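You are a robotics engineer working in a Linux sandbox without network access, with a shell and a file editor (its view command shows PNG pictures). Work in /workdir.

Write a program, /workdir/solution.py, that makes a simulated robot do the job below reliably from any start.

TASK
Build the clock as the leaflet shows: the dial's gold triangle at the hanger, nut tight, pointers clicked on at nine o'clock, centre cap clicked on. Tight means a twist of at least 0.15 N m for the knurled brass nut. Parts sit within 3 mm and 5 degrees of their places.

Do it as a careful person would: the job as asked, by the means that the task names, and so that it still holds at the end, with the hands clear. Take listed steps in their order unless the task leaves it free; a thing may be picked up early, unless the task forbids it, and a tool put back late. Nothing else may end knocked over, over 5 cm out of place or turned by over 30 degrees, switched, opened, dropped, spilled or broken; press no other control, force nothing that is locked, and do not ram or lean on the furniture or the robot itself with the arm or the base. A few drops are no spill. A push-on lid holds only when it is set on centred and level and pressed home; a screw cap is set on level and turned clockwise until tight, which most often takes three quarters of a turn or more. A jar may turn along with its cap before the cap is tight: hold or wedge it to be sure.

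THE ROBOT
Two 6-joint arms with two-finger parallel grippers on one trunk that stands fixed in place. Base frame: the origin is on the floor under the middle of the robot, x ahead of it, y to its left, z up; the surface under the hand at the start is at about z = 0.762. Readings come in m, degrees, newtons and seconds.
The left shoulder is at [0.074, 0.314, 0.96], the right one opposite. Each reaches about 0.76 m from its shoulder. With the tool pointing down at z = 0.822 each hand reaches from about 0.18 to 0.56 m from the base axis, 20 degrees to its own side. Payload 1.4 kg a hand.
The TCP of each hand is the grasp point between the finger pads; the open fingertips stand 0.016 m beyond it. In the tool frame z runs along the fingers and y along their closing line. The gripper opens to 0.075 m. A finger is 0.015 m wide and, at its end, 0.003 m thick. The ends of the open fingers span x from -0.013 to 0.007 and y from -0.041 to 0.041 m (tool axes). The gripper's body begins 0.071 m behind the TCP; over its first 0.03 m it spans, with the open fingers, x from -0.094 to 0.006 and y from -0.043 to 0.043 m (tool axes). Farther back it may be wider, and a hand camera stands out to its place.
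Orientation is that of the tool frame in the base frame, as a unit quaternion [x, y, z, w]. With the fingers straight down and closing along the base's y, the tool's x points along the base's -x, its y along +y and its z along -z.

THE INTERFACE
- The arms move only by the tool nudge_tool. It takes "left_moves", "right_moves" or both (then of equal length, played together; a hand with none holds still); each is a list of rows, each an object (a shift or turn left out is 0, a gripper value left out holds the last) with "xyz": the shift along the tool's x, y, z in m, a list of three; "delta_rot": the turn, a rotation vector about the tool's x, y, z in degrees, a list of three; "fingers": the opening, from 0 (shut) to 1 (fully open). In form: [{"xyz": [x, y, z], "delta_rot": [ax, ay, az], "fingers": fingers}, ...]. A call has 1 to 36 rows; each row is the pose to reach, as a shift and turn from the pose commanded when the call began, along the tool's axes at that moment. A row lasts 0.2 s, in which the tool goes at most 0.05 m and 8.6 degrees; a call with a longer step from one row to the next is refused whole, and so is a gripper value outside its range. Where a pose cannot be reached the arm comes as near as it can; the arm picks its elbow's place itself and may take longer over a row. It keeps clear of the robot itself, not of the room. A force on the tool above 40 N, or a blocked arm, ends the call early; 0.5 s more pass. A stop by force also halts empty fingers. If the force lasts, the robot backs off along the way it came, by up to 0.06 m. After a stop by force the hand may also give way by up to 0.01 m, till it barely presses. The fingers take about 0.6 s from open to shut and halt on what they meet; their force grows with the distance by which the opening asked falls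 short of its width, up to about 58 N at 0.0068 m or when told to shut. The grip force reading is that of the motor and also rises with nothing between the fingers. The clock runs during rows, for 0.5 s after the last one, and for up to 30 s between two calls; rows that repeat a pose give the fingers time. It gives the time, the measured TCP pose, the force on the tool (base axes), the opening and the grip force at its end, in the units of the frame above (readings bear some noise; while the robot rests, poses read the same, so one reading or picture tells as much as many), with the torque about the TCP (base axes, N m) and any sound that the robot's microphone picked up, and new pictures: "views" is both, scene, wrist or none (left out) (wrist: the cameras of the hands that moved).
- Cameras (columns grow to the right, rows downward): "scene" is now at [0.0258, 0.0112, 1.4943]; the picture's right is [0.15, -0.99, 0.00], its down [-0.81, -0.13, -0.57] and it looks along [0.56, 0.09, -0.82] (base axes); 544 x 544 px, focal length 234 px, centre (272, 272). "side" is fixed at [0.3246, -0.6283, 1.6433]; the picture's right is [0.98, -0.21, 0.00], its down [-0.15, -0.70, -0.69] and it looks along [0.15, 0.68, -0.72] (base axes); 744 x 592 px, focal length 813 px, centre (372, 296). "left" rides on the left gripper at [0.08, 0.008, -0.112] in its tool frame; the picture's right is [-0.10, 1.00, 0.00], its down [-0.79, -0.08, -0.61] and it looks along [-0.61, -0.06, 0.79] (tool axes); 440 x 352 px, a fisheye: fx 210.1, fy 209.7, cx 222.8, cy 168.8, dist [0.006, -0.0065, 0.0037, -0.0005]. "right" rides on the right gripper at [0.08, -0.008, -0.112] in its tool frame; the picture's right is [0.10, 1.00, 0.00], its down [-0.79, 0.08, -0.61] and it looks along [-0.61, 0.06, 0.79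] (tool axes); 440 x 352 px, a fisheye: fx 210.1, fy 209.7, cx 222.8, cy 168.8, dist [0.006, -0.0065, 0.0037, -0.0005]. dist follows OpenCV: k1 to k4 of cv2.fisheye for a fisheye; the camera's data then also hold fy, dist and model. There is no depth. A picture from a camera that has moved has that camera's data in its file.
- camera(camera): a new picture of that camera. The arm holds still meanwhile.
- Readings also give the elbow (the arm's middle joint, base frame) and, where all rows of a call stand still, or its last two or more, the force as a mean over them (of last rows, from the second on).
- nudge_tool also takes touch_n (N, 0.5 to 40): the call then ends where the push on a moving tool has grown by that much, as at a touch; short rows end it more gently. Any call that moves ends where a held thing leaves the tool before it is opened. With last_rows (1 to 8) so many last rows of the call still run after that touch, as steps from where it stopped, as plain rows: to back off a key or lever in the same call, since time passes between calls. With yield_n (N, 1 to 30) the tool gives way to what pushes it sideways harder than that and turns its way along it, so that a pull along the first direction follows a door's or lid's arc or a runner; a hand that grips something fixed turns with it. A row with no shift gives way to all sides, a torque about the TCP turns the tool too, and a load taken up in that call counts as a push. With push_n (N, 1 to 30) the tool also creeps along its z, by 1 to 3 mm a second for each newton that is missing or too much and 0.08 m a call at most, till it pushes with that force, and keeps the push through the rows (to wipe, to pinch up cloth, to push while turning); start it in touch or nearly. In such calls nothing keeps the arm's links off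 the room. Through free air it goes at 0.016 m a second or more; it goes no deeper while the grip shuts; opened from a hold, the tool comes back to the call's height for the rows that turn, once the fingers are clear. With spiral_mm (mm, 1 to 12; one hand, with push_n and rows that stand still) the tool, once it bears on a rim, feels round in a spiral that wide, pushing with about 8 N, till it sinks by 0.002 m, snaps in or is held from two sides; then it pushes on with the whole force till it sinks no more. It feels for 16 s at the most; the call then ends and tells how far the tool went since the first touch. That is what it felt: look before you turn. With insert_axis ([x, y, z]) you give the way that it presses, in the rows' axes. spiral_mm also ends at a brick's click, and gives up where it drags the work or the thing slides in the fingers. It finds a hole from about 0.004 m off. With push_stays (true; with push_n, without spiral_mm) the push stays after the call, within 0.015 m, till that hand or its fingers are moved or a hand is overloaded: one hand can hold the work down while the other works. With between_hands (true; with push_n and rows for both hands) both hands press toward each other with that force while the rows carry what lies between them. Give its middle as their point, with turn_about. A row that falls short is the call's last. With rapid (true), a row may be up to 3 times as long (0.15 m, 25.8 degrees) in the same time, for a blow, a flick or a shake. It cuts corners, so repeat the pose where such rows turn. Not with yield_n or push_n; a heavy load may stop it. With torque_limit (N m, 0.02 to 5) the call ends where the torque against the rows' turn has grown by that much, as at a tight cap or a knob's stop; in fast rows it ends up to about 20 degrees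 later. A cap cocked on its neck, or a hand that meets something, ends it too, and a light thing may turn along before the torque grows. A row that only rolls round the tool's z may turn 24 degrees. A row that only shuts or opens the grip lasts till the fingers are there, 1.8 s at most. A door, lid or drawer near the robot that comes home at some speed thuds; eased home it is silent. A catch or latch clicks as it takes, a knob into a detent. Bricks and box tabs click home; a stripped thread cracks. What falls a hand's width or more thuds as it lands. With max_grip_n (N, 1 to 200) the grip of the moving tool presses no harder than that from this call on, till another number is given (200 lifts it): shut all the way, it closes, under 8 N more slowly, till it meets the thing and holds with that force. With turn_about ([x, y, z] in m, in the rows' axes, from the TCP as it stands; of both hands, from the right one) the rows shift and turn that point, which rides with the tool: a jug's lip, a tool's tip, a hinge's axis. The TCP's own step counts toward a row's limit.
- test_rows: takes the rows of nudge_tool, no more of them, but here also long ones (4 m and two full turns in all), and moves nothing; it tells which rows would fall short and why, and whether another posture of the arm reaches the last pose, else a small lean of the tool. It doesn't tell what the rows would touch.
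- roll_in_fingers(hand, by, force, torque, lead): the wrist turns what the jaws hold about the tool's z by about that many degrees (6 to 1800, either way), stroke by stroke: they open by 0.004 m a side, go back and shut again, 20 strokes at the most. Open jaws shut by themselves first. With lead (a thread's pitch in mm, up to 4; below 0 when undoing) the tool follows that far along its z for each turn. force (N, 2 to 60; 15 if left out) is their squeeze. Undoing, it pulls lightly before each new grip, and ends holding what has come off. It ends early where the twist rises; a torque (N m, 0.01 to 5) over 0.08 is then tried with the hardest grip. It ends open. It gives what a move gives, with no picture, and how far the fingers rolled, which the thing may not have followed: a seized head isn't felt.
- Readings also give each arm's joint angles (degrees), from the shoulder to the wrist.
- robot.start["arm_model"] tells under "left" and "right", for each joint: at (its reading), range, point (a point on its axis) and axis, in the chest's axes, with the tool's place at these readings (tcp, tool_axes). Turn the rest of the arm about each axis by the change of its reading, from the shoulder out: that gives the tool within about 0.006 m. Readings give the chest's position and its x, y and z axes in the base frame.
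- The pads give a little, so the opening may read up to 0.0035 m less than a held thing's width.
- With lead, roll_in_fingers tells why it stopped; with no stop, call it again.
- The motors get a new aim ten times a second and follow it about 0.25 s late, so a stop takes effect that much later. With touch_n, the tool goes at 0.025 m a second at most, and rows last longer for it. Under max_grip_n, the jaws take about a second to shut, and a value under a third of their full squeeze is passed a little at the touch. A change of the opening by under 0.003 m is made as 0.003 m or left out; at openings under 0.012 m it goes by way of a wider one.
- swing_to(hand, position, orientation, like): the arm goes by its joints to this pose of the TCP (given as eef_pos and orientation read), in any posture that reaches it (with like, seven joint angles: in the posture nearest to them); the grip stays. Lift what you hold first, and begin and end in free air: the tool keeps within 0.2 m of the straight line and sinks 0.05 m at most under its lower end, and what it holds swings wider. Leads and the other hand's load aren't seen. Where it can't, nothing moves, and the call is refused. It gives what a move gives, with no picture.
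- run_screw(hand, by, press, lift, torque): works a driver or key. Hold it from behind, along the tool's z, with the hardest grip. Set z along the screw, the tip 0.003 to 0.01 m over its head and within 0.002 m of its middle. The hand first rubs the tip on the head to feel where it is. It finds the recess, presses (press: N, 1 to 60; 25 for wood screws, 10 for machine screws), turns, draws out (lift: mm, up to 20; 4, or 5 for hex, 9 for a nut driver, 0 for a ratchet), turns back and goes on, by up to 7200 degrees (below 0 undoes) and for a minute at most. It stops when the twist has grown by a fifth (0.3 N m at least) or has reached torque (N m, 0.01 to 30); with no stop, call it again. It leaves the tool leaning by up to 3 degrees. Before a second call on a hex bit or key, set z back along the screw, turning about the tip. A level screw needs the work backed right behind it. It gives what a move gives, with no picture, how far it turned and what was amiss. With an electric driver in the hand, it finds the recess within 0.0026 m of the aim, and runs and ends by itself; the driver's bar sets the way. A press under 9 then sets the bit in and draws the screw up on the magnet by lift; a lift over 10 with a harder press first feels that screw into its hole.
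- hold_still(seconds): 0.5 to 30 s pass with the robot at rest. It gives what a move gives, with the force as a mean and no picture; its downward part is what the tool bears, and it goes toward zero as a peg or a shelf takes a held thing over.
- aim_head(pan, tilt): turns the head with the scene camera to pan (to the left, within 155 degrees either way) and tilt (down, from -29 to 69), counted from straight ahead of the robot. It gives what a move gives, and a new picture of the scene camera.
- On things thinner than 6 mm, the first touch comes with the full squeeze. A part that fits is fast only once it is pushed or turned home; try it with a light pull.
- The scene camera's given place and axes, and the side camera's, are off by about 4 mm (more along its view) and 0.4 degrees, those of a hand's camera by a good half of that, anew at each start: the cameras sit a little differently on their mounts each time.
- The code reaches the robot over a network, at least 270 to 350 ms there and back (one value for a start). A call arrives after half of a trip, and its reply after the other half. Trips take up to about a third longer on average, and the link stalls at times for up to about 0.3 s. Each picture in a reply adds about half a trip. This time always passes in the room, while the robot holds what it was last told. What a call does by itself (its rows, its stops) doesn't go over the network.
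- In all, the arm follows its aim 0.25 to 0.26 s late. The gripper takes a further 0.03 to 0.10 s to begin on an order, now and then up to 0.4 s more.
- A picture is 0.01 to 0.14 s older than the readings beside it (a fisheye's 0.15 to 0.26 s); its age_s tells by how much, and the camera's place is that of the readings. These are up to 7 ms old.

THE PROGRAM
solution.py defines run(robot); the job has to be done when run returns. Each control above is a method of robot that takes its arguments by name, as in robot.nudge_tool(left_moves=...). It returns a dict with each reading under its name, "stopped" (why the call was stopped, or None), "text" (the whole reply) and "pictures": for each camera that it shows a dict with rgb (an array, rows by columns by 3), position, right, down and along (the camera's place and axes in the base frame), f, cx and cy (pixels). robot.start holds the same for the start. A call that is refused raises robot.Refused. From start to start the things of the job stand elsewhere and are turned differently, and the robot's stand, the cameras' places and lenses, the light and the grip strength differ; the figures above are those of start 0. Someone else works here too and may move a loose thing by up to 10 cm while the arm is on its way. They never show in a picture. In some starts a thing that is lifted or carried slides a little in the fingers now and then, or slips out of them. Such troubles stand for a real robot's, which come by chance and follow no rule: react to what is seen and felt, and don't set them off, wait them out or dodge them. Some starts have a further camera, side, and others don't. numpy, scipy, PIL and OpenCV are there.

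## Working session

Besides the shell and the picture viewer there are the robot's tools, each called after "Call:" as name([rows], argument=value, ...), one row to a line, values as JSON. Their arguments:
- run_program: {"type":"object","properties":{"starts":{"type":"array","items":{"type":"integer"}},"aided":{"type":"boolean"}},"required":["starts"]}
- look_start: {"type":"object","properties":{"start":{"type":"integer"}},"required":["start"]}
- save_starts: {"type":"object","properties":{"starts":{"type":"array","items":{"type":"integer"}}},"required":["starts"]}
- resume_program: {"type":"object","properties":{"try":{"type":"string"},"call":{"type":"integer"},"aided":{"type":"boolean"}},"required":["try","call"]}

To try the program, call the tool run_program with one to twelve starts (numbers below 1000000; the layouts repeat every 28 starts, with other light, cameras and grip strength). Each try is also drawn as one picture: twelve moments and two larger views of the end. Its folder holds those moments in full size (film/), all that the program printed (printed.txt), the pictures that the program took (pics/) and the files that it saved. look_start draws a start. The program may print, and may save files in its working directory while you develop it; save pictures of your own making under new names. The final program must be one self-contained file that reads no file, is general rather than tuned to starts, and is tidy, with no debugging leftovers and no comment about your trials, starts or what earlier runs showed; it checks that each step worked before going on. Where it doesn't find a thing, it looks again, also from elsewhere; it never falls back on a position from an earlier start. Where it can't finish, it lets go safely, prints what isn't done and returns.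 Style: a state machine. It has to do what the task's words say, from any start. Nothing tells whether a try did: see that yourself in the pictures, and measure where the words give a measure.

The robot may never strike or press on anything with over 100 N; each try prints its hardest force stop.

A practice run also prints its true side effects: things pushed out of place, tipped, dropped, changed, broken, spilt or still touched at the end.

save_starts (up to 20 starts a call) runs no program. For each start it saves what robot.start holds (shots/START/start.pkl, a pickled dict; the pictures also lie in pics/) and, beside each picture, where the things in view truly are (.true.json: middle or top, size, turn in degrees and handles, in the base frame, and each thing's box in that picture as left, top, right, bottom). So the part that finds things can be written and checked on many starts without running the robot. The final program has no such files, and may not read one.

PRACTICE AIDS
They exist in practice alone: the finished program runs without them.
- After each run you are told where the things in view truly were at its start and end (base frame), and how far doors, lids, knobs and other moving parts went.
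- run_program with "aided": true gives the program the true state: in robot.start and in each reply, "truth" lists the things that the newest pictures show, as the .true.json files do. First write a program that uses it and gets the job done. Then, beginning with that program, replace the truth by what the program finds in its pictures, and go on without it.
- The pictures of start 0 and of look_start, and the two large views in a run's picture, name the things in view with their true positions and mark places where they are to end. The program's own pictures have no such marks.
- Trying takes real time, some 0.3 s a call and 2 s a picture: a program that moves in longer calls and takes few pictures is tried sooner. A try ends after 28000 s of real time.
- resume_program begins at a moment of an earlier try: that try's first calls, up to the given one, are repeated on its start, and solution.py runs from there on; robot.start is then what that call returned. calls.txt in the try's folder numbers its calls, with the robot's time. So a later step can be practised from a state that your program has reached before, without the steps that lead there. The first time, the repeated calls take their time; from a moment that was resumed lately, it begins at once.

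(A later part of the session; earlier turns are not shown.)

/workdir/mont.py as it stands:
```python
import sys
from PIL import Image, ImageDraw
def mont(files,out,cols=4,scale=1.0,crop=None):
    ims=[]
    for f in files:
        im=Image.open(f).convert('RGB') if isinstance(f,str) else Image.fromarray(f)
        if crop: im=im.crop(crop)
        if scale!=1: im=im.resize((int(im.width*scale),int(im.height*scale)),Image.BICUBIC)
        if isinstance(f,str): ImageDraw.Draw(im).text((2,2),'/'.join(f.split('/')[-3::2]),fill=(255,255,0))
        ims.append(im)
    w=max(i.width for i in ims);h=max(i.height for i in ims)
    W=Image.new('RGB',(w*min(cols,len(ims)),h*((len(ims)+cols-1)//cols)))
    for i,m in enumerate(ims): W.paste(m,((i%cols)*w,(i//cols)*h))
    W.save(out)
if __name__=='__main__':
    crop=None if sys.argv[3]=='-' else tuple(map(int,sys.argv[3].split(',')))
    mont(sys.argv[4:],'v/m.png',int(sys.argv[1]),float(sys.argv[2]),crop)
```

```bash
cd /workdir && ls runs | tail -12 && tail -30 runs/030_start1/log.txt | cut -c1-220
```

```text
029_start17
029_start26
029_start5
029_start8
030_start0
030_start1
030_start11
030_start14
030_start2
030_start22
030_start3
030_start8
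      pulse 56 want [ 0.1  0.8 -4. ] got [ 0.9  1.8 -0.3] at [ 0.8  0.8 46.1] kick [ 88 334 145  77 286 180] 0.96
      pulse 58 want [-0.7 -0.7 -4. ] got [ 0.  -0.1  0. ] at [ 0.9  0.7 46.1] kick [ 88 334 145  84 304 180] 0.96
      pulse 60 want [-0.7 -0.6 -4. ] got [-0.4 -0.1 -2.4] at [ 0.5  0.6 43.6] kick [ 88 334 145  91 307 180] 0.94
      pulse 62 want [-0.4 -0.5 -4. ] got [ 1.6 -0.4  0.1] at [ 2.2  0.2 43.8] kick [ 88 334 116  91 316 180] 0.97
      pulse 64 want [-1.8 -0.2] got [-0.6 -0.1 -0.3] at [ 1.6  0.2 43.5] kick [ 88 334 116  91 316 196] 0.95
      pulse 66 want [-1.3 -0.1] got [-0.9 -0.  -0.3] at [ 0.7  0.2 43.2] kick [ 88 334 116  91 316 199] 0.96
      pulse 68 want [-0.6 -0.1 -4. ] got [ 0.  -0.1 -0.5] at [ 0.7  0.1 42.7] kick [ 88 334 116  91 325 199] 0.94
      pulse 70 want [-0.6 -0.1 -4. ] got [-0.  -0.  -0.2] at [ 0.6  0.1 42.6] kick [ 88 334 116  91 343 199] 0.95
      pulse 72 want [-0.5 -0.  -4. ] got [-1.   0.1 -5.3] at [-0.3  0.1 37.2] kick [ 88 334 116  91 336 199] 0.94
      pulse 74 want [ 0.3 -0.1 -4. ] got [ 1.2  0.  -1.1] at [ 0.8  0.1 36.1] kick [ 88 334 106  91 343 199] 0.94
      pulse 76 want [-0.7 -0.1 -4. ] got [-0.7  0.  -4. ] at [ 0.1  0.2 32.1] kick [ 88 334 106  91 340 199] 0.93
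      pulse 78 want [-0.1 -0.2 -4. ] got [ 0.4  0.  -1.8] at [ 0.5  0.2 30.3] kick [ 88 334 102  91 345 199] 0.91
      pulse 80 want [-0.4 -0.2 -4. ] got [-0.2 -0.  -1.9] at [ 0.2  0.2 28.5] kick [ 88 334 113  91 349 199] 0.92
      pulse 82 want [-0.2 -0.1 -4. ] got [-1.1 -0.1 -6.7] at [-0.9  0.1 21.7] kick [ 88 334 117  91 338 199] 0.93
      pulse 84 want [ 0.7 -0.1] got [0.8 0.  0.2] at [-0.1  0.1 22. ] kick [ 88 334 114  91 338 199] 0.94
      pulse 86 want [ 0.1 -0.1 -4. ] got [ 0.1 -0.  -2.3] at [ 0.1  0.1 19.6] kick [ 88 334 115  91 341 199] 0.95
      pulse 88 want [-0.1 -0.1 -4. ] got [-0.3 -0.  -3.8] at [-0.2  0.1 15.8] kick [ 88 334 117  91 339 199] 0.92
      pulse 90 want [ 0.2 -0.1 -4. ] got [ 0.2  0.  -2.9] at [ 0.   0.1 12.9] kick [ 88 334 116  91 340 199] 0.93
      pulse 92 want [-0.  -0.1 -4. ] got [-1.1 -0.1 -6.9] at [-1.1  0.   6. ] kick [ 88 334 121  91 327 199] 0.93
      pulse 94 want [ 0.9 -0.  -2. ] got [ 1.3 -0.  -0.8] at [ 0.2 -0.   5.1] kick [ 88 334 114  91 329 199] 0.92
      pulse 96 want [-0.2  0.  -1.1] got [-0.3 -0.  -1.5] at [-0.1 -0.   3.6] kick [ 88 334 114  91 327 199] 0.92
   lowered spacer 23 [-0.1  0.   3.6] hd -33.8 q [36.1 61.9 44.8 45.6 89.9 -0.7]
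== release_spacer call 96 pics 46 t 119.1 real 185
   sight 100 l clock 0.92 n274 jump [-1.  -1.4  0.1  0.  -0.  -0.2]
   measure 100 spacer 0.00 n0 d [ 0.  0. -0. -0. -0.  0.] at [ 0.  0. -0.] hd -33.8 sl 0.0
      T ubber spacer [530. -40. 820.] yaw -124.0 tilt 0 [0.818, 0.822]
spacer: done
== fetch_dial_dial call 100 pics 47 t 124.7 real 194
fetch_dial (dial): the left arm cannot reach [ 0.5 -0.   0.9]
END call 100 pics 47 real 194 cpu 4
```

```bash
cd /workdir && grep -n "==" runs/030_start8/log.txt | tail -4; awk '/== fetch_washer/,0' runs/030_start8/log.txt | cut -c1-200 | head -90
```

```text
88:== turn_dial_dial call 151 pics 66 t 210.9 real 349
105:== turn_dial_dial call 168 pics 74 t 237.5 real 410
108:== fetch_washer call 169 pics 75 t 237.5 real 411
119:== thread_washer call 184 pics 82 t 265.5 real 441
== fetch_washer call 169 pics 75 t 237.5 real 411
   plan [ 26.   -4.7 -23. ]
   sight 172 l dial  1.00 n142 jump [-0.4  2.8  0.1 -0.7  1.6 -3.3]
   plan [ 26.   -4.7 -23. ]
   sight 174 l dial  0.80 n243 jump [-5.5  1.4  1.9 -0.7 -0.5 -0.2]
   sight 176 l dial  0.73 n251 jump [-1.4  0.8  1.9 -0.4  0.7 -0.4]
   sight 178 l dial  0.71 n248 jump [ 0.2 -2.6 -4.2  0.9 -0.8  0.6]
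      pulse 180 want [-1.4  0.4] got [-1.5  0.5  0.4] kick [106 310 194 109 276 171] 0.75
   servo 1 err [-1.6  0.6 -0. ] -> [-0.1  0.2 -0.5] J3 108
   measure 184 washer 1.00 n34 d [ 0.2  1.5 -1.9 -2.1  0.5  0.8] at [-48.2 166.  -37.6] hd -2.2 sl 1.9
      T brass washer [478. 273. 785.] yaw -94.0 tilt 1 [0.784, 0.786]
== thread_washer call 184 pics 82 t 265.5 real 441
   sight 187 l clock 0.84 n174 jump [ 1.5 -3.  -4.   1.7 -0.9  0.5]
      dial 0.1 tri 0.0 0.92 dots 11 11 | T d -90.0 0 [531. 109. 825.] n -88.0 0 [573. -62. 761.] w -112.0 1 [524. 110. 895.] m -90.0 0 [565. 110. 831.]
   measure 187 washer 0.90 n31 d [-0.  -0.  -0.5  1.1 -2.6 -0.1] at [ 1.  -2.  69.7] hd -20.2 sl 3.4
      T brass washer [524. 110. 895.] yaw -112.0 tilt 1 [0.894, 0.896]
   sight 189 l clock 0.81 n190 jump [ 0.9 -0.1  0.3 -0.  -0.1 -0.1]
      dial 0.2 tri 0.0 0.91 dots 10 10 | T d -90.0 0 [531. 109. 825.] n -88.0 0 [573. -62. 761.] w -112.0 1 [524. 111. 886.] m -90.0 0 [565. 110. 831.]
   sight 191 l clock 0.77 n201 jump [-0.5  0.8  0.   0.2  0.1  0. ]
      dial 0.2 tri 0.0 0.85 dots 10 10 | T d -90.0 0 [531. 109. 825.] n -88.0 0 [573. -62. 761.] w -112.0 1 [523. 111. 874.] m -90.0 0 [565. 110. 831.]
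   measure 191 washer 0.97 n31 d [ 0.   0.   0.2 -0.5  3.1 -0.2] at [-0.8 -1.4 49.7] hd -20.5 sl 1.2
      T brass washer [523. 111. 874.] yaw -112.0 tilt 1 [0.873, 0.875]
   measure 191 SHAFT 0.61 n38 d [ 0.   0.1 -0.1 -0.  -0.  -0. ] at [ 0.   0.1 -0.1] hd -0.0 sl 0.0
      pulse 193 want [0.2 1.5] got [-0.   0.3 -0.2] at [-0.3 -1.5 49.5] kick [114 310 203 109 276 171] 0.73
      pulse 195 want [0.3 1.2] got [0.  0.5 0.1] at [-0.3 -1.  49.6] kick [118 310 211 109 276 171] 0.76
      pulse 197 want [ 0.3  0.8 -4. ] got [-0.1  0.9 -4.7] at [-0.4 -0.1 44.9] kick [116 310 212 109 270 171] 0.71
      pulse 199 want [ 0.4  0.1 -4. ] got [ 1.5 -0.1 -0.9] at [ 1.1 -0.2 44. ] kick [116 310 198 109 278 171] 0.74
      pulse 201 want [-0.9  0.1 -4. ] got [-1.   0.  -5.5] at [ 0.1 -0.1 38.4] kick [116 310 198 109 269 171] 0.71
      pulse 203 want [-0.1  0.1 -4. ] got [ 0.4 -0.  -2. ] at [ 0.4 -0.2 36.4] kick [116 310 195 109 273 171] 0.73
      pulse 205 want [-0.4  0.1 -4. ] got [ 0.7 -0.1 -0.2] at [ 1.1 -0.2 36.2] kick [116 310 188 109 285 171] 0.70
      pulse 207 want [-1.   0.2 -4. ] got [ 0.1 -0.   0. ] at [ 1.2 -0.2 36.3] kick [116 310 188 109 304 171] 0.65
      pulse 209 want [-1.   0.2 -4. ] got [ 0.2  0.1 -0. ] at [ 1.4 -0.2 36.2] kick [121 310 188 109 323 171] 0.65
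      pulse 211 want [-1.8  0.2] got [-0.1 -0.   0. ] at [ 1.3 -0.2 36.2] kick [116 310 195 109 273 202] 0.67
      pulse 213 want [-1.7  0.2] got [-0.1  0.   0. ] at [ 1.2 -0.2 36.3] kick [116 310 195 109 273 232] 0.70
      pulse 215 want [-1.6  0.2] got [-0.2 -0.  -0. ] at [ 1.  -0.2 36.2] kick [116 310 195 109 273 260] 0.71
      pulse 217 want [-1.4  0.2] got [ 0. -0. -0.] at [ 1.  -0.2 36.2] kick [116 310 195 109 273 286] 0.69
      pulse 219 want [-1.5  0.2] got [-0.4  0.  -0. ] at [ 0.7 -0.2 36.2] kick [116 310 195 109 273 288] 0.67
      pulse 221 want [-1.2  0.2] got [-0.4 -0.  -0. ] at [ 0.3 -0.2 36.2] kick [116 310 195 109 273 288] 0.68
      pulse 223 want [-0.8  0.2 -4. ] got [ 0.1  0.  -0. ] at [ 0.4 -0.2 36.2] kick [116 310 195 109 293 288] 0.69
      pulse 225 want [-0.9  0.2 -4. ] got [ 0.1  0.  -0. ] at [ 0.5 -0.1 36.1] kick [116 310 195 109 312 288] 0.70
      pulse 227 want [-1.   0.1 -4. ] got [ 0.1 -0.  -0. ] at [ 0.6 -0.2 36.1] kick [116 310 195 109 331 288] 0.70
      pulse 229 want [ 0.1  0.1 -4. ] got [0.3 0.  0.1] at [ 0.9 -0.1 36.2] kick [116 310 203 109 294 171] 0.69
      pulse 231 want [-0.2  0.1 -4. ] got [ 0.3 -0.   0. ] at [ 1.2 -0.2 36.2] kick [116 310 208 109 314 171] 0.66
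      pulse 233 want [-0.4  0.1 -4. ] got [ 0.3 -0.  -0. ] at [ 1.5 -0.2 36.2] kick [116 310 208 109 333 171] 0.71
      pulse 235 want [-1.3  0.8] got [0.  0.2 0. ] at [ 1.5  0.  36.2] kick [120 310 195 109 273 195] 0.71
      pulse 237 want [-1.3  0.6] got [-0.1  0.5 -0. ] at [ 1.4  0.5 36.2] kick [119 310 195 109 273 218] 0.70
      pulse 239 want [-1.2  0.1] got [-0.2  0.   0. ] at [ 1.2  0.6 36.2] kick [119 310 195 109 273 232] 0.69
      pulse 241 want [-1.1  0.1] got [-0.1 -0.   0. ] at [ 1.1  0.5 36.2] kick [119 310 195 109 273 252] 0.69
      pulse 243 want [-0.9  0.1 -4. ] got [ 0. -0. -0.] at [ 1.1  0.5 36.2] kick [119 310 195 109 293 252] 0.70
      pulse 245 want [-0.9  0.1 -4. ] got [ 0.1  0.  -0. ] at [ 1.2  0.5 36.2] kick [119 310 195 109 312 252] 0.70
      pulse 247 want [-1.   0.1] got [-0.  0.  0.] at [ 1.2  0.5 36.2] kick [119 310 195 109 312 272] 0.67
      pulse 249 want [-1.   0.1 -4. ] got [ 0.1  0.  -0.1] at [ 1.3  0.6 36.1] kick [119 310 195 109 331 272] 0.69
      pulse 251 want [-1.1 -1.1] got [ 0.  -0.2 -0. ] at [ 1.3  0.4 36.1] kick [116 310 195 115 273 192] 0.68
      pulse 253 want [-1.1 -0.9] got [-0.1 -0.9  0.1] at [ 1.2 -0.6 36.2] kick [116 310 195 113 273 213] 0.70
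      pulse 255 want [-1.  -0.1] got [-0.2  0.   0. ] at [ 1.  -0.6 36.2] kick [116 310 195 113 273 233] 0.68
      pulse 257 want [-0.9 -0.1 -4. ] got [ 0.1 -0.  -0. ] at [ 1.1 -0.6 36.2] kick [116 310 195 113 293 233] 0.68
      pulse 259 want [-0.9 -0.1 -4. ] got [ 0.1 -0.   0. ] at [ 1.2 -0.6 36.2] kick [116 310 195 113 312 233] 0.69
      pulse 261 want [-1.  -0.1] got [-0.1  0.   0. ] at [ 1.2 -0.6 36.2] kick [116 310 195 113 312 253] 0.71
      pulse 263 want [-1.  -0.1 -4. ] got [ 0.2 -0.  -0. ] at [ 1.4 -0.6 36.2] kick [116 310 195 113 331 253] 0.69
      pulse 265 want [-2.3  0.5] got [-0.   0.2 -0. ] at [ 1.3 -0.3 36.2] kick [118 310 195 109 273 210] 0.69
      pulse 267 want [-2.3  0.3] got [-0.4  0.6  0. ] at [ 0.9  0.2 36.2] kick [115 310 195 109 273 235] 0.69
      pulse 269 want [-2.  -0.2] got [-0.2 -0.  -0. ] at [ 0.7  0.2 36.1] kick [115 310 195 109 273 268] 0.66
      pulse 271 want [-1.8 -0.2] got [-0.4  0.1 -0. ] at [ 0.3  0.3 36.1] kick [115 310 195 109 273 285] 0.68
      pulse 273 want [-1.4 -0.2] got [-0.4 -0.   0. ] at [-0.1  0.2 36.1] kick [115 310 195 114 273 288] 0.70
      pulse 275 want [-1.1 -0.2] got [-0.1 -0.1 -0.1] at [-0.2  0.1 36.1] kick [115 310 195 118 273 288] 0.68
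      pulse 277 want [-1.  -0.1 -4. ] got [-0.  0.  0.] at [-0.3  0.1 36.1] kick [115 310 195 118 293 288] 0.70
      pulse 279 want [-1.  -0.1 -4. ] got [ 0.1 -0.  -0. ] at [-0.2  0.1 36.1] kick [115 310 195 118 312 288] 0.71
      pulse 281 want [-1.  -0.1 -4. ] got [0. 0. 0.] at [-0.2  0.1 36.1] kick [115 310 195 118 331 288] 0.69
      pulse 283 want [ 1.3 -0.1] got [ 0.4 -0.1  0.1] at [ 0.3  0.  36.2] kick [116 310 206 109 273 171] 0.69
      pulse 285 want [ 1. -0. -4.] got [ 1.5 -0.  -0.1] at [ 1.8  0.  36.1] kick [116 310 204 109 285 171] 0.70
      pulse 287 want [-0.3 -0.  -4. ] got [ 0.2 -0.  -0. ] at [ 2.   0.  36.1] kick [116 310 207 109 305 171] 0.70
      pulse 289 want [-0.5 -0.  -4. ] got [ 0.2 -0.   0. ] at [ 2.2 -0.  36.1] kick [116 310 208 109 325 171] 0.70
      pulse 291 want [-2.5  0.6] got [ 0.1  0.1 -0. ] at [ 2.3  0.  36.1] kick [124 310 195 109 273 212] 0.71
      pulse 293 want [-2.6  0.6] got [-0.5  0.1  0. ] at [ 1.8  0.1 36.1] kick [130 310 195 109 273 239] 0.69
      pulse 295 want [-2.2  0.5] got [-0.3  0.2 -0. ] at [ 1.5  0.3 36.1] kick [132 310 195 109 273 263] 0.68
      pulse 297 want [-1.9  0.3] got [-0.4  0.3 -0. ] at [ 1.1  0.6 36.1] kick [132 310 195 109 273 282] 0.71
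      pulse 299 want [-1.5  0.1] got [-0.2 -0.   0. ] at [ 0.8  0.6 36.1] kick [132 310 195 109 273 288] 0.68
      pulse 301 want [-1.3  0.1] got [-0.3 -0.  -0. ] at [ 0.5  0.6 36. ] kick [132 310 195 109 273 288] 0.68
      pulse 303 want [-1.   0.1] got [-0.3  0.   0. ] at [ 0.3  0.7 36. ] kick [132 310 195 109 273 288] 0.66
      pulse 305 want [-0.8  0.  -4. ] got [ 0. -0.  0.] at [ 0.3  0.6 36. ] kick [132 310 195 109 293 288] 0.67
      pulse 307 want [-0.8  0.1 -4. ] got [ 0.2 -0.  -0.1] at [ 0.5  0.6 36. ] kick [132 310 195 109 312 288] 0.67
      pulse 309 want [-1.   0.1 -4. ] got [ 0. -0. -0.] at [ 0.5  0.6 36. ] kick [132 310 195 109 332 288] 0.70
      pulse 311 want [ 0.2  0.1 -4. ] got [ 1.6 -0.   0. ] at [ 2.1  0.6 36. ] kick [116 310 181 109 285 171] 0.67
      pulse 313 want [-1.2  0.1] got [-0. -0.  0.] at [ 2.   0.5 36. ] kick [116 310 181 109 285 193] 0.69
      pulse 315 want [-1.1  0.1] got [-0.1 -0.   0. ] at [ 2.   0.5 36. ] kick [116 310 181 109 285 214] 0.67
      pulse 317 want [-1.1  0.2] got [-0.1 -0.  -0. ] at [ 1.8  0.5 36. ] kick [116 310 181 109 285 235] 0.70
      pulse 319 want [-1.   0.2 -4. ] got [-0. -0.  0.] at [ 1.8  0.5 36. ] kick [116 310 181 109 304 235] 0.67
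      pulse 321 want [-0.9  0.2 -4. ] got [ 0.1  0.1 -0. ] at [ 1.9  0.5 36. ] kick [121 310 181 109 323 235] 0.70
      pulse 323 want [-1.  -1.1] got [ 0.1 -1.3  0.1] at [ 1.9 -0.7 36.1] kick [116 310 195 106 273 191] 0.71
      pulse 325 want [-1.1  0. ] got [-0.3  0.   0. ] at [ 1.7 -0.7 36.1] kick [116 310 195 106 273 201] 0.70
```

```bash
cd /workdir && ls runs/030_start8/ | grep -i -E "d01(7|8|9)" ; ls runs/030_start8/pics | sed -n 70,100p | tr '\n' ' '; python3 mont.py 2 1 - runs/030_start8/d0178_dial.jpg runs/030_start8/d0184_m_washer.jpg runs/030_start8/d0191_m_washer.jpg runs/030_start8/d0191_clock.jpg
```

```text
d0172_dial.jpg
d0174_dial.jpg
d0176_dial.jpg
d0178_dial.jpg
d0184_m_washer.jpg
d0187_clock.jpg
d0187_m_washer.jpg
d0189_clock.jpg
d0191_clock.jpg
d0191_m_SHAFT.jpg
d0191_m_washer.jpg
084_left.png 086_left.json 086_left.png 091_left.json 091_left.png 096_left.json 096_left.png 098_left.json 098_left.png 100_left.json 100_left.png 103_left.json 103_left.png 115_right.json 115_right.png 116_right.json 116_right.png 118_right.json 118_right.png 120_right.json 120_right.png 123_right.json 123_right.png 125_right.json 125_right.png 127_right.json 127_right.png 130_right.json 130_right.png 132_right.json 132_right.png 
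```

View /workdir/v/m.png

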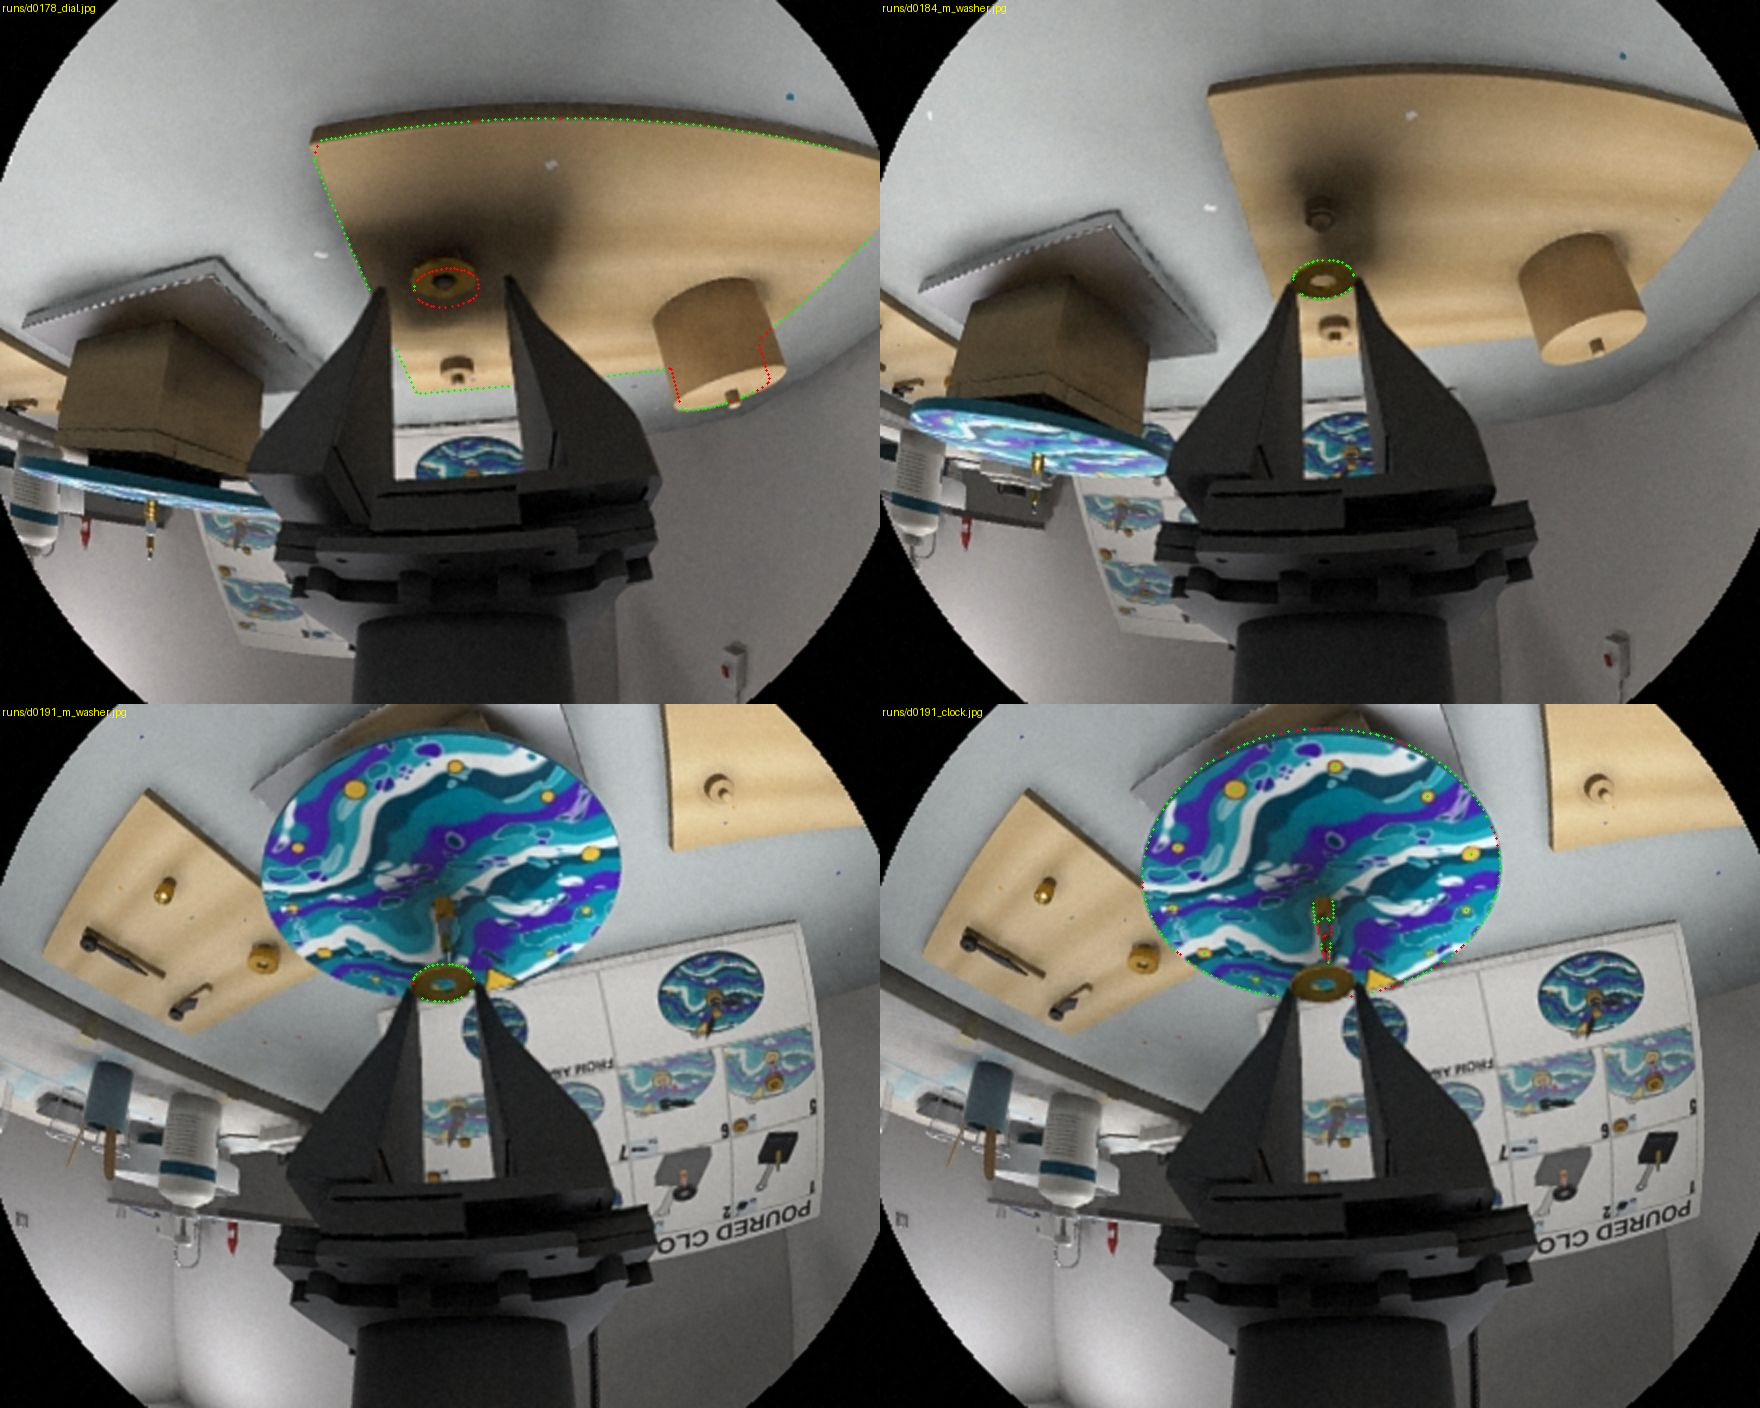

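```bash
cd /workdir && awk '/== fetch_minute/,0' runs/030_start0/log.txt | cut -c1-170 | head -40; grep "press \|HEARD\|STOP" runs/030_start{0,2,14}/log.txt | cut -c1-150; cat t17.py
```

```text
== fetch_minute call 635 pics 241 t 1032.7 real 1941
   plan [48.  38.8 38.7]
   sight 638 r point 1.00 n174 jump [-3.  -1.5 -2.3  0.4 -0.3  0.9]
   plan [48.  38.5 38.7]
   sight 640 r point 0.99 n255 jump [ 2.5 -0.6  1.9  0.  -0.1 -0.2]
   sight 642 r point 0.99 n285 jump [ 0.1 -0.1  0.2  0.1  0.1 -0.2]
   sight 644 r point 0.99 n276 jump [-0.5 -0.5 -0.4 -0.1  0.2  0. ]
      pulse 646 want [ 3.   0.2 -3. ] got [-2.2  2.7 -6.3] kick [103 310 256 122 271 145] 0.93
      pulse 648 want [ 3.  -2.1  2.8] got [ 0.  -4.   3.1] kick [ 68 297 256 122 271 145] 0.95
      pulse 650 want [3.  1.5] got [-0.6  2.2 -0.7] kick [ 68 297 256 126 271 145] 0.98
      pulse 652 want [ 3.  -0.2] got [ 0.4  1.2 -0.2] kick [ 68 297 256 122 271 145] 0.98
      pulse 654 want [ 3.  -1.4  0.6] got [-1.   0.5 -1.9] kick [ 68 297 256 122 271 145] 0.92
      pulse 656 want [ 3.  -1.9  2.6] got [ 1.9 -0.9  4.3] kick [ 75 277 256 122 271 145] 0.98
      pulse 658 want [ 3.  -1.  -1.4] got [-1.6  1.3 -3.7] kick [ 75 277 256 119 274 145] 0.94
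      pulse 660 want [ 3.  -2.3  1.9] got [-0.7 -0.1 -1.2] kick [ 78 277 256 119 271 145] 0.91
      pulse 662 want [ 3.  -2.2  3. ] got [ 0.6 -0.6  2.7] kick [ 81 264 256 119 271 145] 0.97
      pulse 664 want [ 3.  -1.6] got [ 0.1 -0.   0.3] kick [ 81 264 256 119 271 145] 0.96
      pulse 666 want [ 3.  -1.6] got [-0.8  0.3 -0.5] kick [ 81 264 256 119 271 145] 0.94
      pulse 668 want [ 3.  -1.8  0.6] got [-1.2 -1.  -1.2] kick [ 68 264 256 119 276 145] 0.94
      pulse 670 want [ 3.  -0.8  1.8] got [-0.1  0.2 -0.1] kick [ 68 264 256 128 276 145] 0.92
      pulse 672 want [ 3.  -0.9  1.9] got [-0.2  0.1 -0.2] kick [ 68 264 256 135 276 145] 0.94
      pulse 674 want [ 3.  -1.   2.1] got [-1.1  0.8 -0.7] kick [ 68 264 256 135 276 145] 0.94
      pulse 676 want [ 3.  -1.8  2.8] got [ 0.2 -0.1  2. ] kick [ 74 254 256 135 276 145] 0.97
      pulse 678 want [ 3.  -1.7  0.9] got [-1.3  0.6 -2.4] kick [ 80 254 256 135 273 145] 0.95
      pulse 680 want [ 3.  -2.3  3. ] got [ 1.  -1.1  2.6] kick [ 80 245 256 135 273 145] 0.98
      pulse 682 want [ 3.  -1.2  0.6] got [-0.7  0.9 -1.7] kick [ 80 245 256 131 275 145] 0.95
      pulse 684 want [ 3.  -2.1  2.3] got [-0.3 -0.5 -0.2] kick [ 78 245 256 131 275 145] 0.95
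      pulse 686 want [ 3.  -1.5  2.5] got [-0.5  0.1  0.1] kick [ 78 244 256 131 275 145] 0.95
      pulse 688 want [ 3.  -1.6  2.4] got [-0.4  0.2 -0.3] kick [ 78 244 256 131 275 145] 0.94
      pulse 690 want [ 3.  -1.9  2.7] got [-0.2 -1.1  0.7] kick [ 70 242 256 131 275 145] 0.95
      pulse 692 want [ 3.  -0.7  2. ] got [-0.2  0.1 -0.1] kick [ 70 242 256 140 275 145] 0.96
      pulse 694 want [ 3.  -0.9  2.1] got [-0.1  0.  -0.1] kick [ 70 242 256 148 275 145] 0.95
   servo 25 err [ 3.3  0.4 -3.3] -> [12.2 -1.1  2.4] J3 136
fetch (minute pointer): the right hand does not settle in its place
END call 694 pics 270 real 2007 cpu 31
runs/030_start0/log.txt:   STOP 555 stopped in row 20 (left hand): the held thing left the tool; the commanded pose is now the measured one
runs/030_start0/log.txt:      press 627 F [-0.3  0.8  6.9] strain [-0.1  2.6  1.5  5.1  0.1 -0.1]
runs/030_start0/log.txt:      press 628 F [-1.1 -0.2 10.8] strain [-0.2  5.1  3.1  9.5  0.3 -0.1]
runs/030_start0/log.txt:   STOP 629 stopped in row 3 (right hand): the arm was blocked; the commanded pose is now the measured one
runs/030_start0/log.txt:   HEARD 629 snap
runs/030_start0/log.txt:      press 629 F [-1.9 -1.7  3.5] strain [0. 0. 0. 0. 0. 0.]
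runs/030_start0/log.txt:      press 630 F [-3.3 -3.3 -1.1] strain [-0.1  0.7 -1.8  1.1  0.2 -0.1]
runs/030_start2/log.txt:      press 744 F [-3.5 -2.   3.5] strain [0.  1.9 1.9 1.8 0.4 0.1]
runs/030_start2/log.txt:      press 745 F [-2.  -0.5  9. ] strain [-0.   4.1  3.2  3.8  0.7  0.1]
runs/030_start2/log.txt:   HEARD 746 snap
runs/030_start2/log.txt:      press 746 F [ 2.   1.6 17.6] strain [-0.1  5.8  3.3  6.   0.9 -0.1]
runs/030_start2/log.txt:      press 747 F [-3.3 -2.3 -2.1] strain [-0.  -0.2  0.7 -0.6  0.  -0. ]
runs/030_start2/log.txt:      press 841 F [-0.3  0.5  4.2] strain [-0.1  2.3  1.4  2.6  0.  -0. ]
runs/030_start2/log.txt:      press 842 F [ 0.6 -0.2  9.6] strain [-0.2  4.4  2.7  5.1  0.  -0. ]
runs/030_start2/log.txt:      press 843 F [ 1.1  1.8 13. ] strain [-0.2  5.9  3.5  6.5  0.1 -0. ]
runs/030_start2/log.txt:   HEARD 844 snap
runs/030_start2/log.txt:      press 844 F [-2.5 -2.3 15.1] strain [-0.2  6.7  3.9  5.2  0.1 -0. ]
runs/030_start2/log.txt:      press 845 F [-0.3  1.6  1.8] strain [-0.1 -0.1 -0.1  0.1  0.1 -0. ]
runs/030_start2/log.txt:      press 1185 F [-0.5  0.1  5.3] strain [ 0.   2.2  1.1  2.   0.1 -0. ]
runs/030_start2/log.txt:      press 1186 F [ 1.9  1.5 10.5] strain [ 0.   4.4  2.3  3.8  0.2 -0.1]
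runs/030_start2/log.txt:      press 1187 F [-0.3  0.1 12.6] strain [-0.   5.9  3.   4.8  0.2 -0.1]
runs/030_start2/log.txt:      press 1188 F [-2.6 -2.1 14.8] strain [-0.   6.6  3.6  2.8  0.2 -0.1]
runs/030_start2/log.txt:      press 1189 F [-3.8 -2.4 18. ] strain [-0.   7.5  4.   0.8  0.3 -0.1]
runs/030_start2/log.txt:      press 1190 F [-6.7 -4.2 21.5] strain [-0.1  7.9  5.2 -2.1  0.2 -0.1]
runs/030_start2/log.txt:      press 1191 F [-7.5 -4.4 25.9] strain [-0.1  9.1  4.2 -6.   0.2 -0.1]
runs/030_start2/log.txt:      press 1192 F [-1.1 -1.9 -0.1] strain [ 0.  -3.1  9.5 -4.5  0.  -0. ]
runs/030_start2/log.txt:press (cap): it does not click
runs/030_start14/log.txt:   STOP 629 stopped in row 16 (left hand): the held thing left the tool; the commanded pose is now the measured one
runs/030_start14/log.txt:      press 732 F [-0.6  0.2  4.8] strain [ 0.1  2.2  1.5  2.9  0.4 -0. ]
runs/030_start14/log.txt:      press 733 F [ 2.2  0.6 11.9] strain [ 0.1  4.3  2.9  5.7  0.6 -0. ]
runs/030_start14/log.txt:      press 734 F [ 0.5  0.7 13.8] strain [ 0.   5.8  3.7  7.3  0.8 -0. ]
runs/030_start14/log.txt:   HEARD 735 snap
runs/030_start14/log.txt:      press 735 F [-1.4 -0.9 16.2] strain [ 0.   6.7  3.9  6.3  0.9 -0.1]
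runs/030_start14/log.txt:      press 736 F [-1.2 -1.6  0.4] strain [ 0.2  0.1 -0.7  0.5  0.1 -0. ]
runs/030_start14/log.txt:      press 852 F [-1.7 -0.4  3.5] strain [-0.2  2.3  1.3  3.3  0.1 -0. ]
runs/030_start14/log.txt:      press 853 F [-0.2  0.8  8.8] strain [-0.2  4.5  2.8  6.3  0.2 -0. ]
runs/030_start14/log.txt:      press 854 F [-0.1  1.2 13.7] strain [-0.2  5.8  3.8  8.2  0.3 -0. ]
runs/030_start14/log.txt:      press 855 F [-1.9  0.9 15.8] strain [-0.2  6.8  4.   7.1  0.4 -0. ]
runs/030_start14/log.txt:   HEARD 856 snap
runs/030_start14/log.txt:      press 856 F [-2.3 -2.2 17.8] strain [-0.2  7.6  4.4  6.1  0.4 -0. ]
runs/030_start14/log.txt:      press 857 F [-3.4 -2.5  0.3] strain [-0.1 -0.  -0.2  0.2  0.1 -0. ]
runs/030_start14/log.txt:      press 914 F [1.2 1.3 6.9] strain [-0.1  2.2  1.5  3.3  0.2 -0. ]
runs/030_start14/log.txt:      press 915 F [-1.  -0.5 10.7] strain [-0.2  4.5  2.7  6.5  0.2 -0. ]
runs/030_start14/log.txt:      press 916 F [-0.3  1.2 15.3] strain [-0.2  5.9  3.8  8.4  0.3 -0. ]
runs/030_start14/log.txt:   HEARD 917 snap
runs/030_start14/log.txt:      press 917 F [-0.8 -0.4 17.7] strain [-0.2  6.9  4.   7.6  0.4 -0.1]
runs/030_start14/log.txt:      press 918 F [-1.8  0.1  1.6] strain [-0.1  0.2 -0.6  0.5  0.1 -0. ]
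import dev,json
from dev import *
def pic(run,c,side):
    D=glob.glob(f'/workdir/runs/{run}*')[0]; cs=[int(l.split()[0]) for l in open(D+'/calls.txt') if l.split()[-1] in('camera','aim_head')]; ps=sorted((p for p in glob.glob(D+'/pics/*.png') if '/000_' not in p),key=lambda p:int(p.split('/')[-1].split('_')[0])); p=ps[cs.index(c)-len(cs)]; d=json.load(open(p.replace('.png','.json'))); d['rgb']=cv2.imread(p)[:,:,::-1].copy(); return Shot(d)
if __name__=='__main__':
    j=load('028',393); w=j.world; a=w.left; a.opening=.038; T=w.clock.pose
    print(a.band,a.centre,a.offset)
    err=None
    for c in(401,403,422,424,431,433,435,478,501,532,541,588,737,784):
        sh=pic('028',c,'left'); guess=inv(sh.pose if err is None else shifted(sh.pose,err))@T; oth=placed(a.bodies(),inv(a.camera)); b=w.clock.bodies()
        f=Fit(sh,b,search(sh,b,guess,oth,9),oth,belief(.02,8),dots=w.clock.dots()); true=T@inv(f.pose); err=twist(true,sh.pose)
        tool=sh.pose@inv(a.camera); q=a.chain.inverse(tool,np.array([20,50,50,30,90,0.]))
        print(c,'%.2f'%f.share,'read',tool[:3,3]*1e3,q,'err',mm(twist(true@inv(a.camera),tool)))
```

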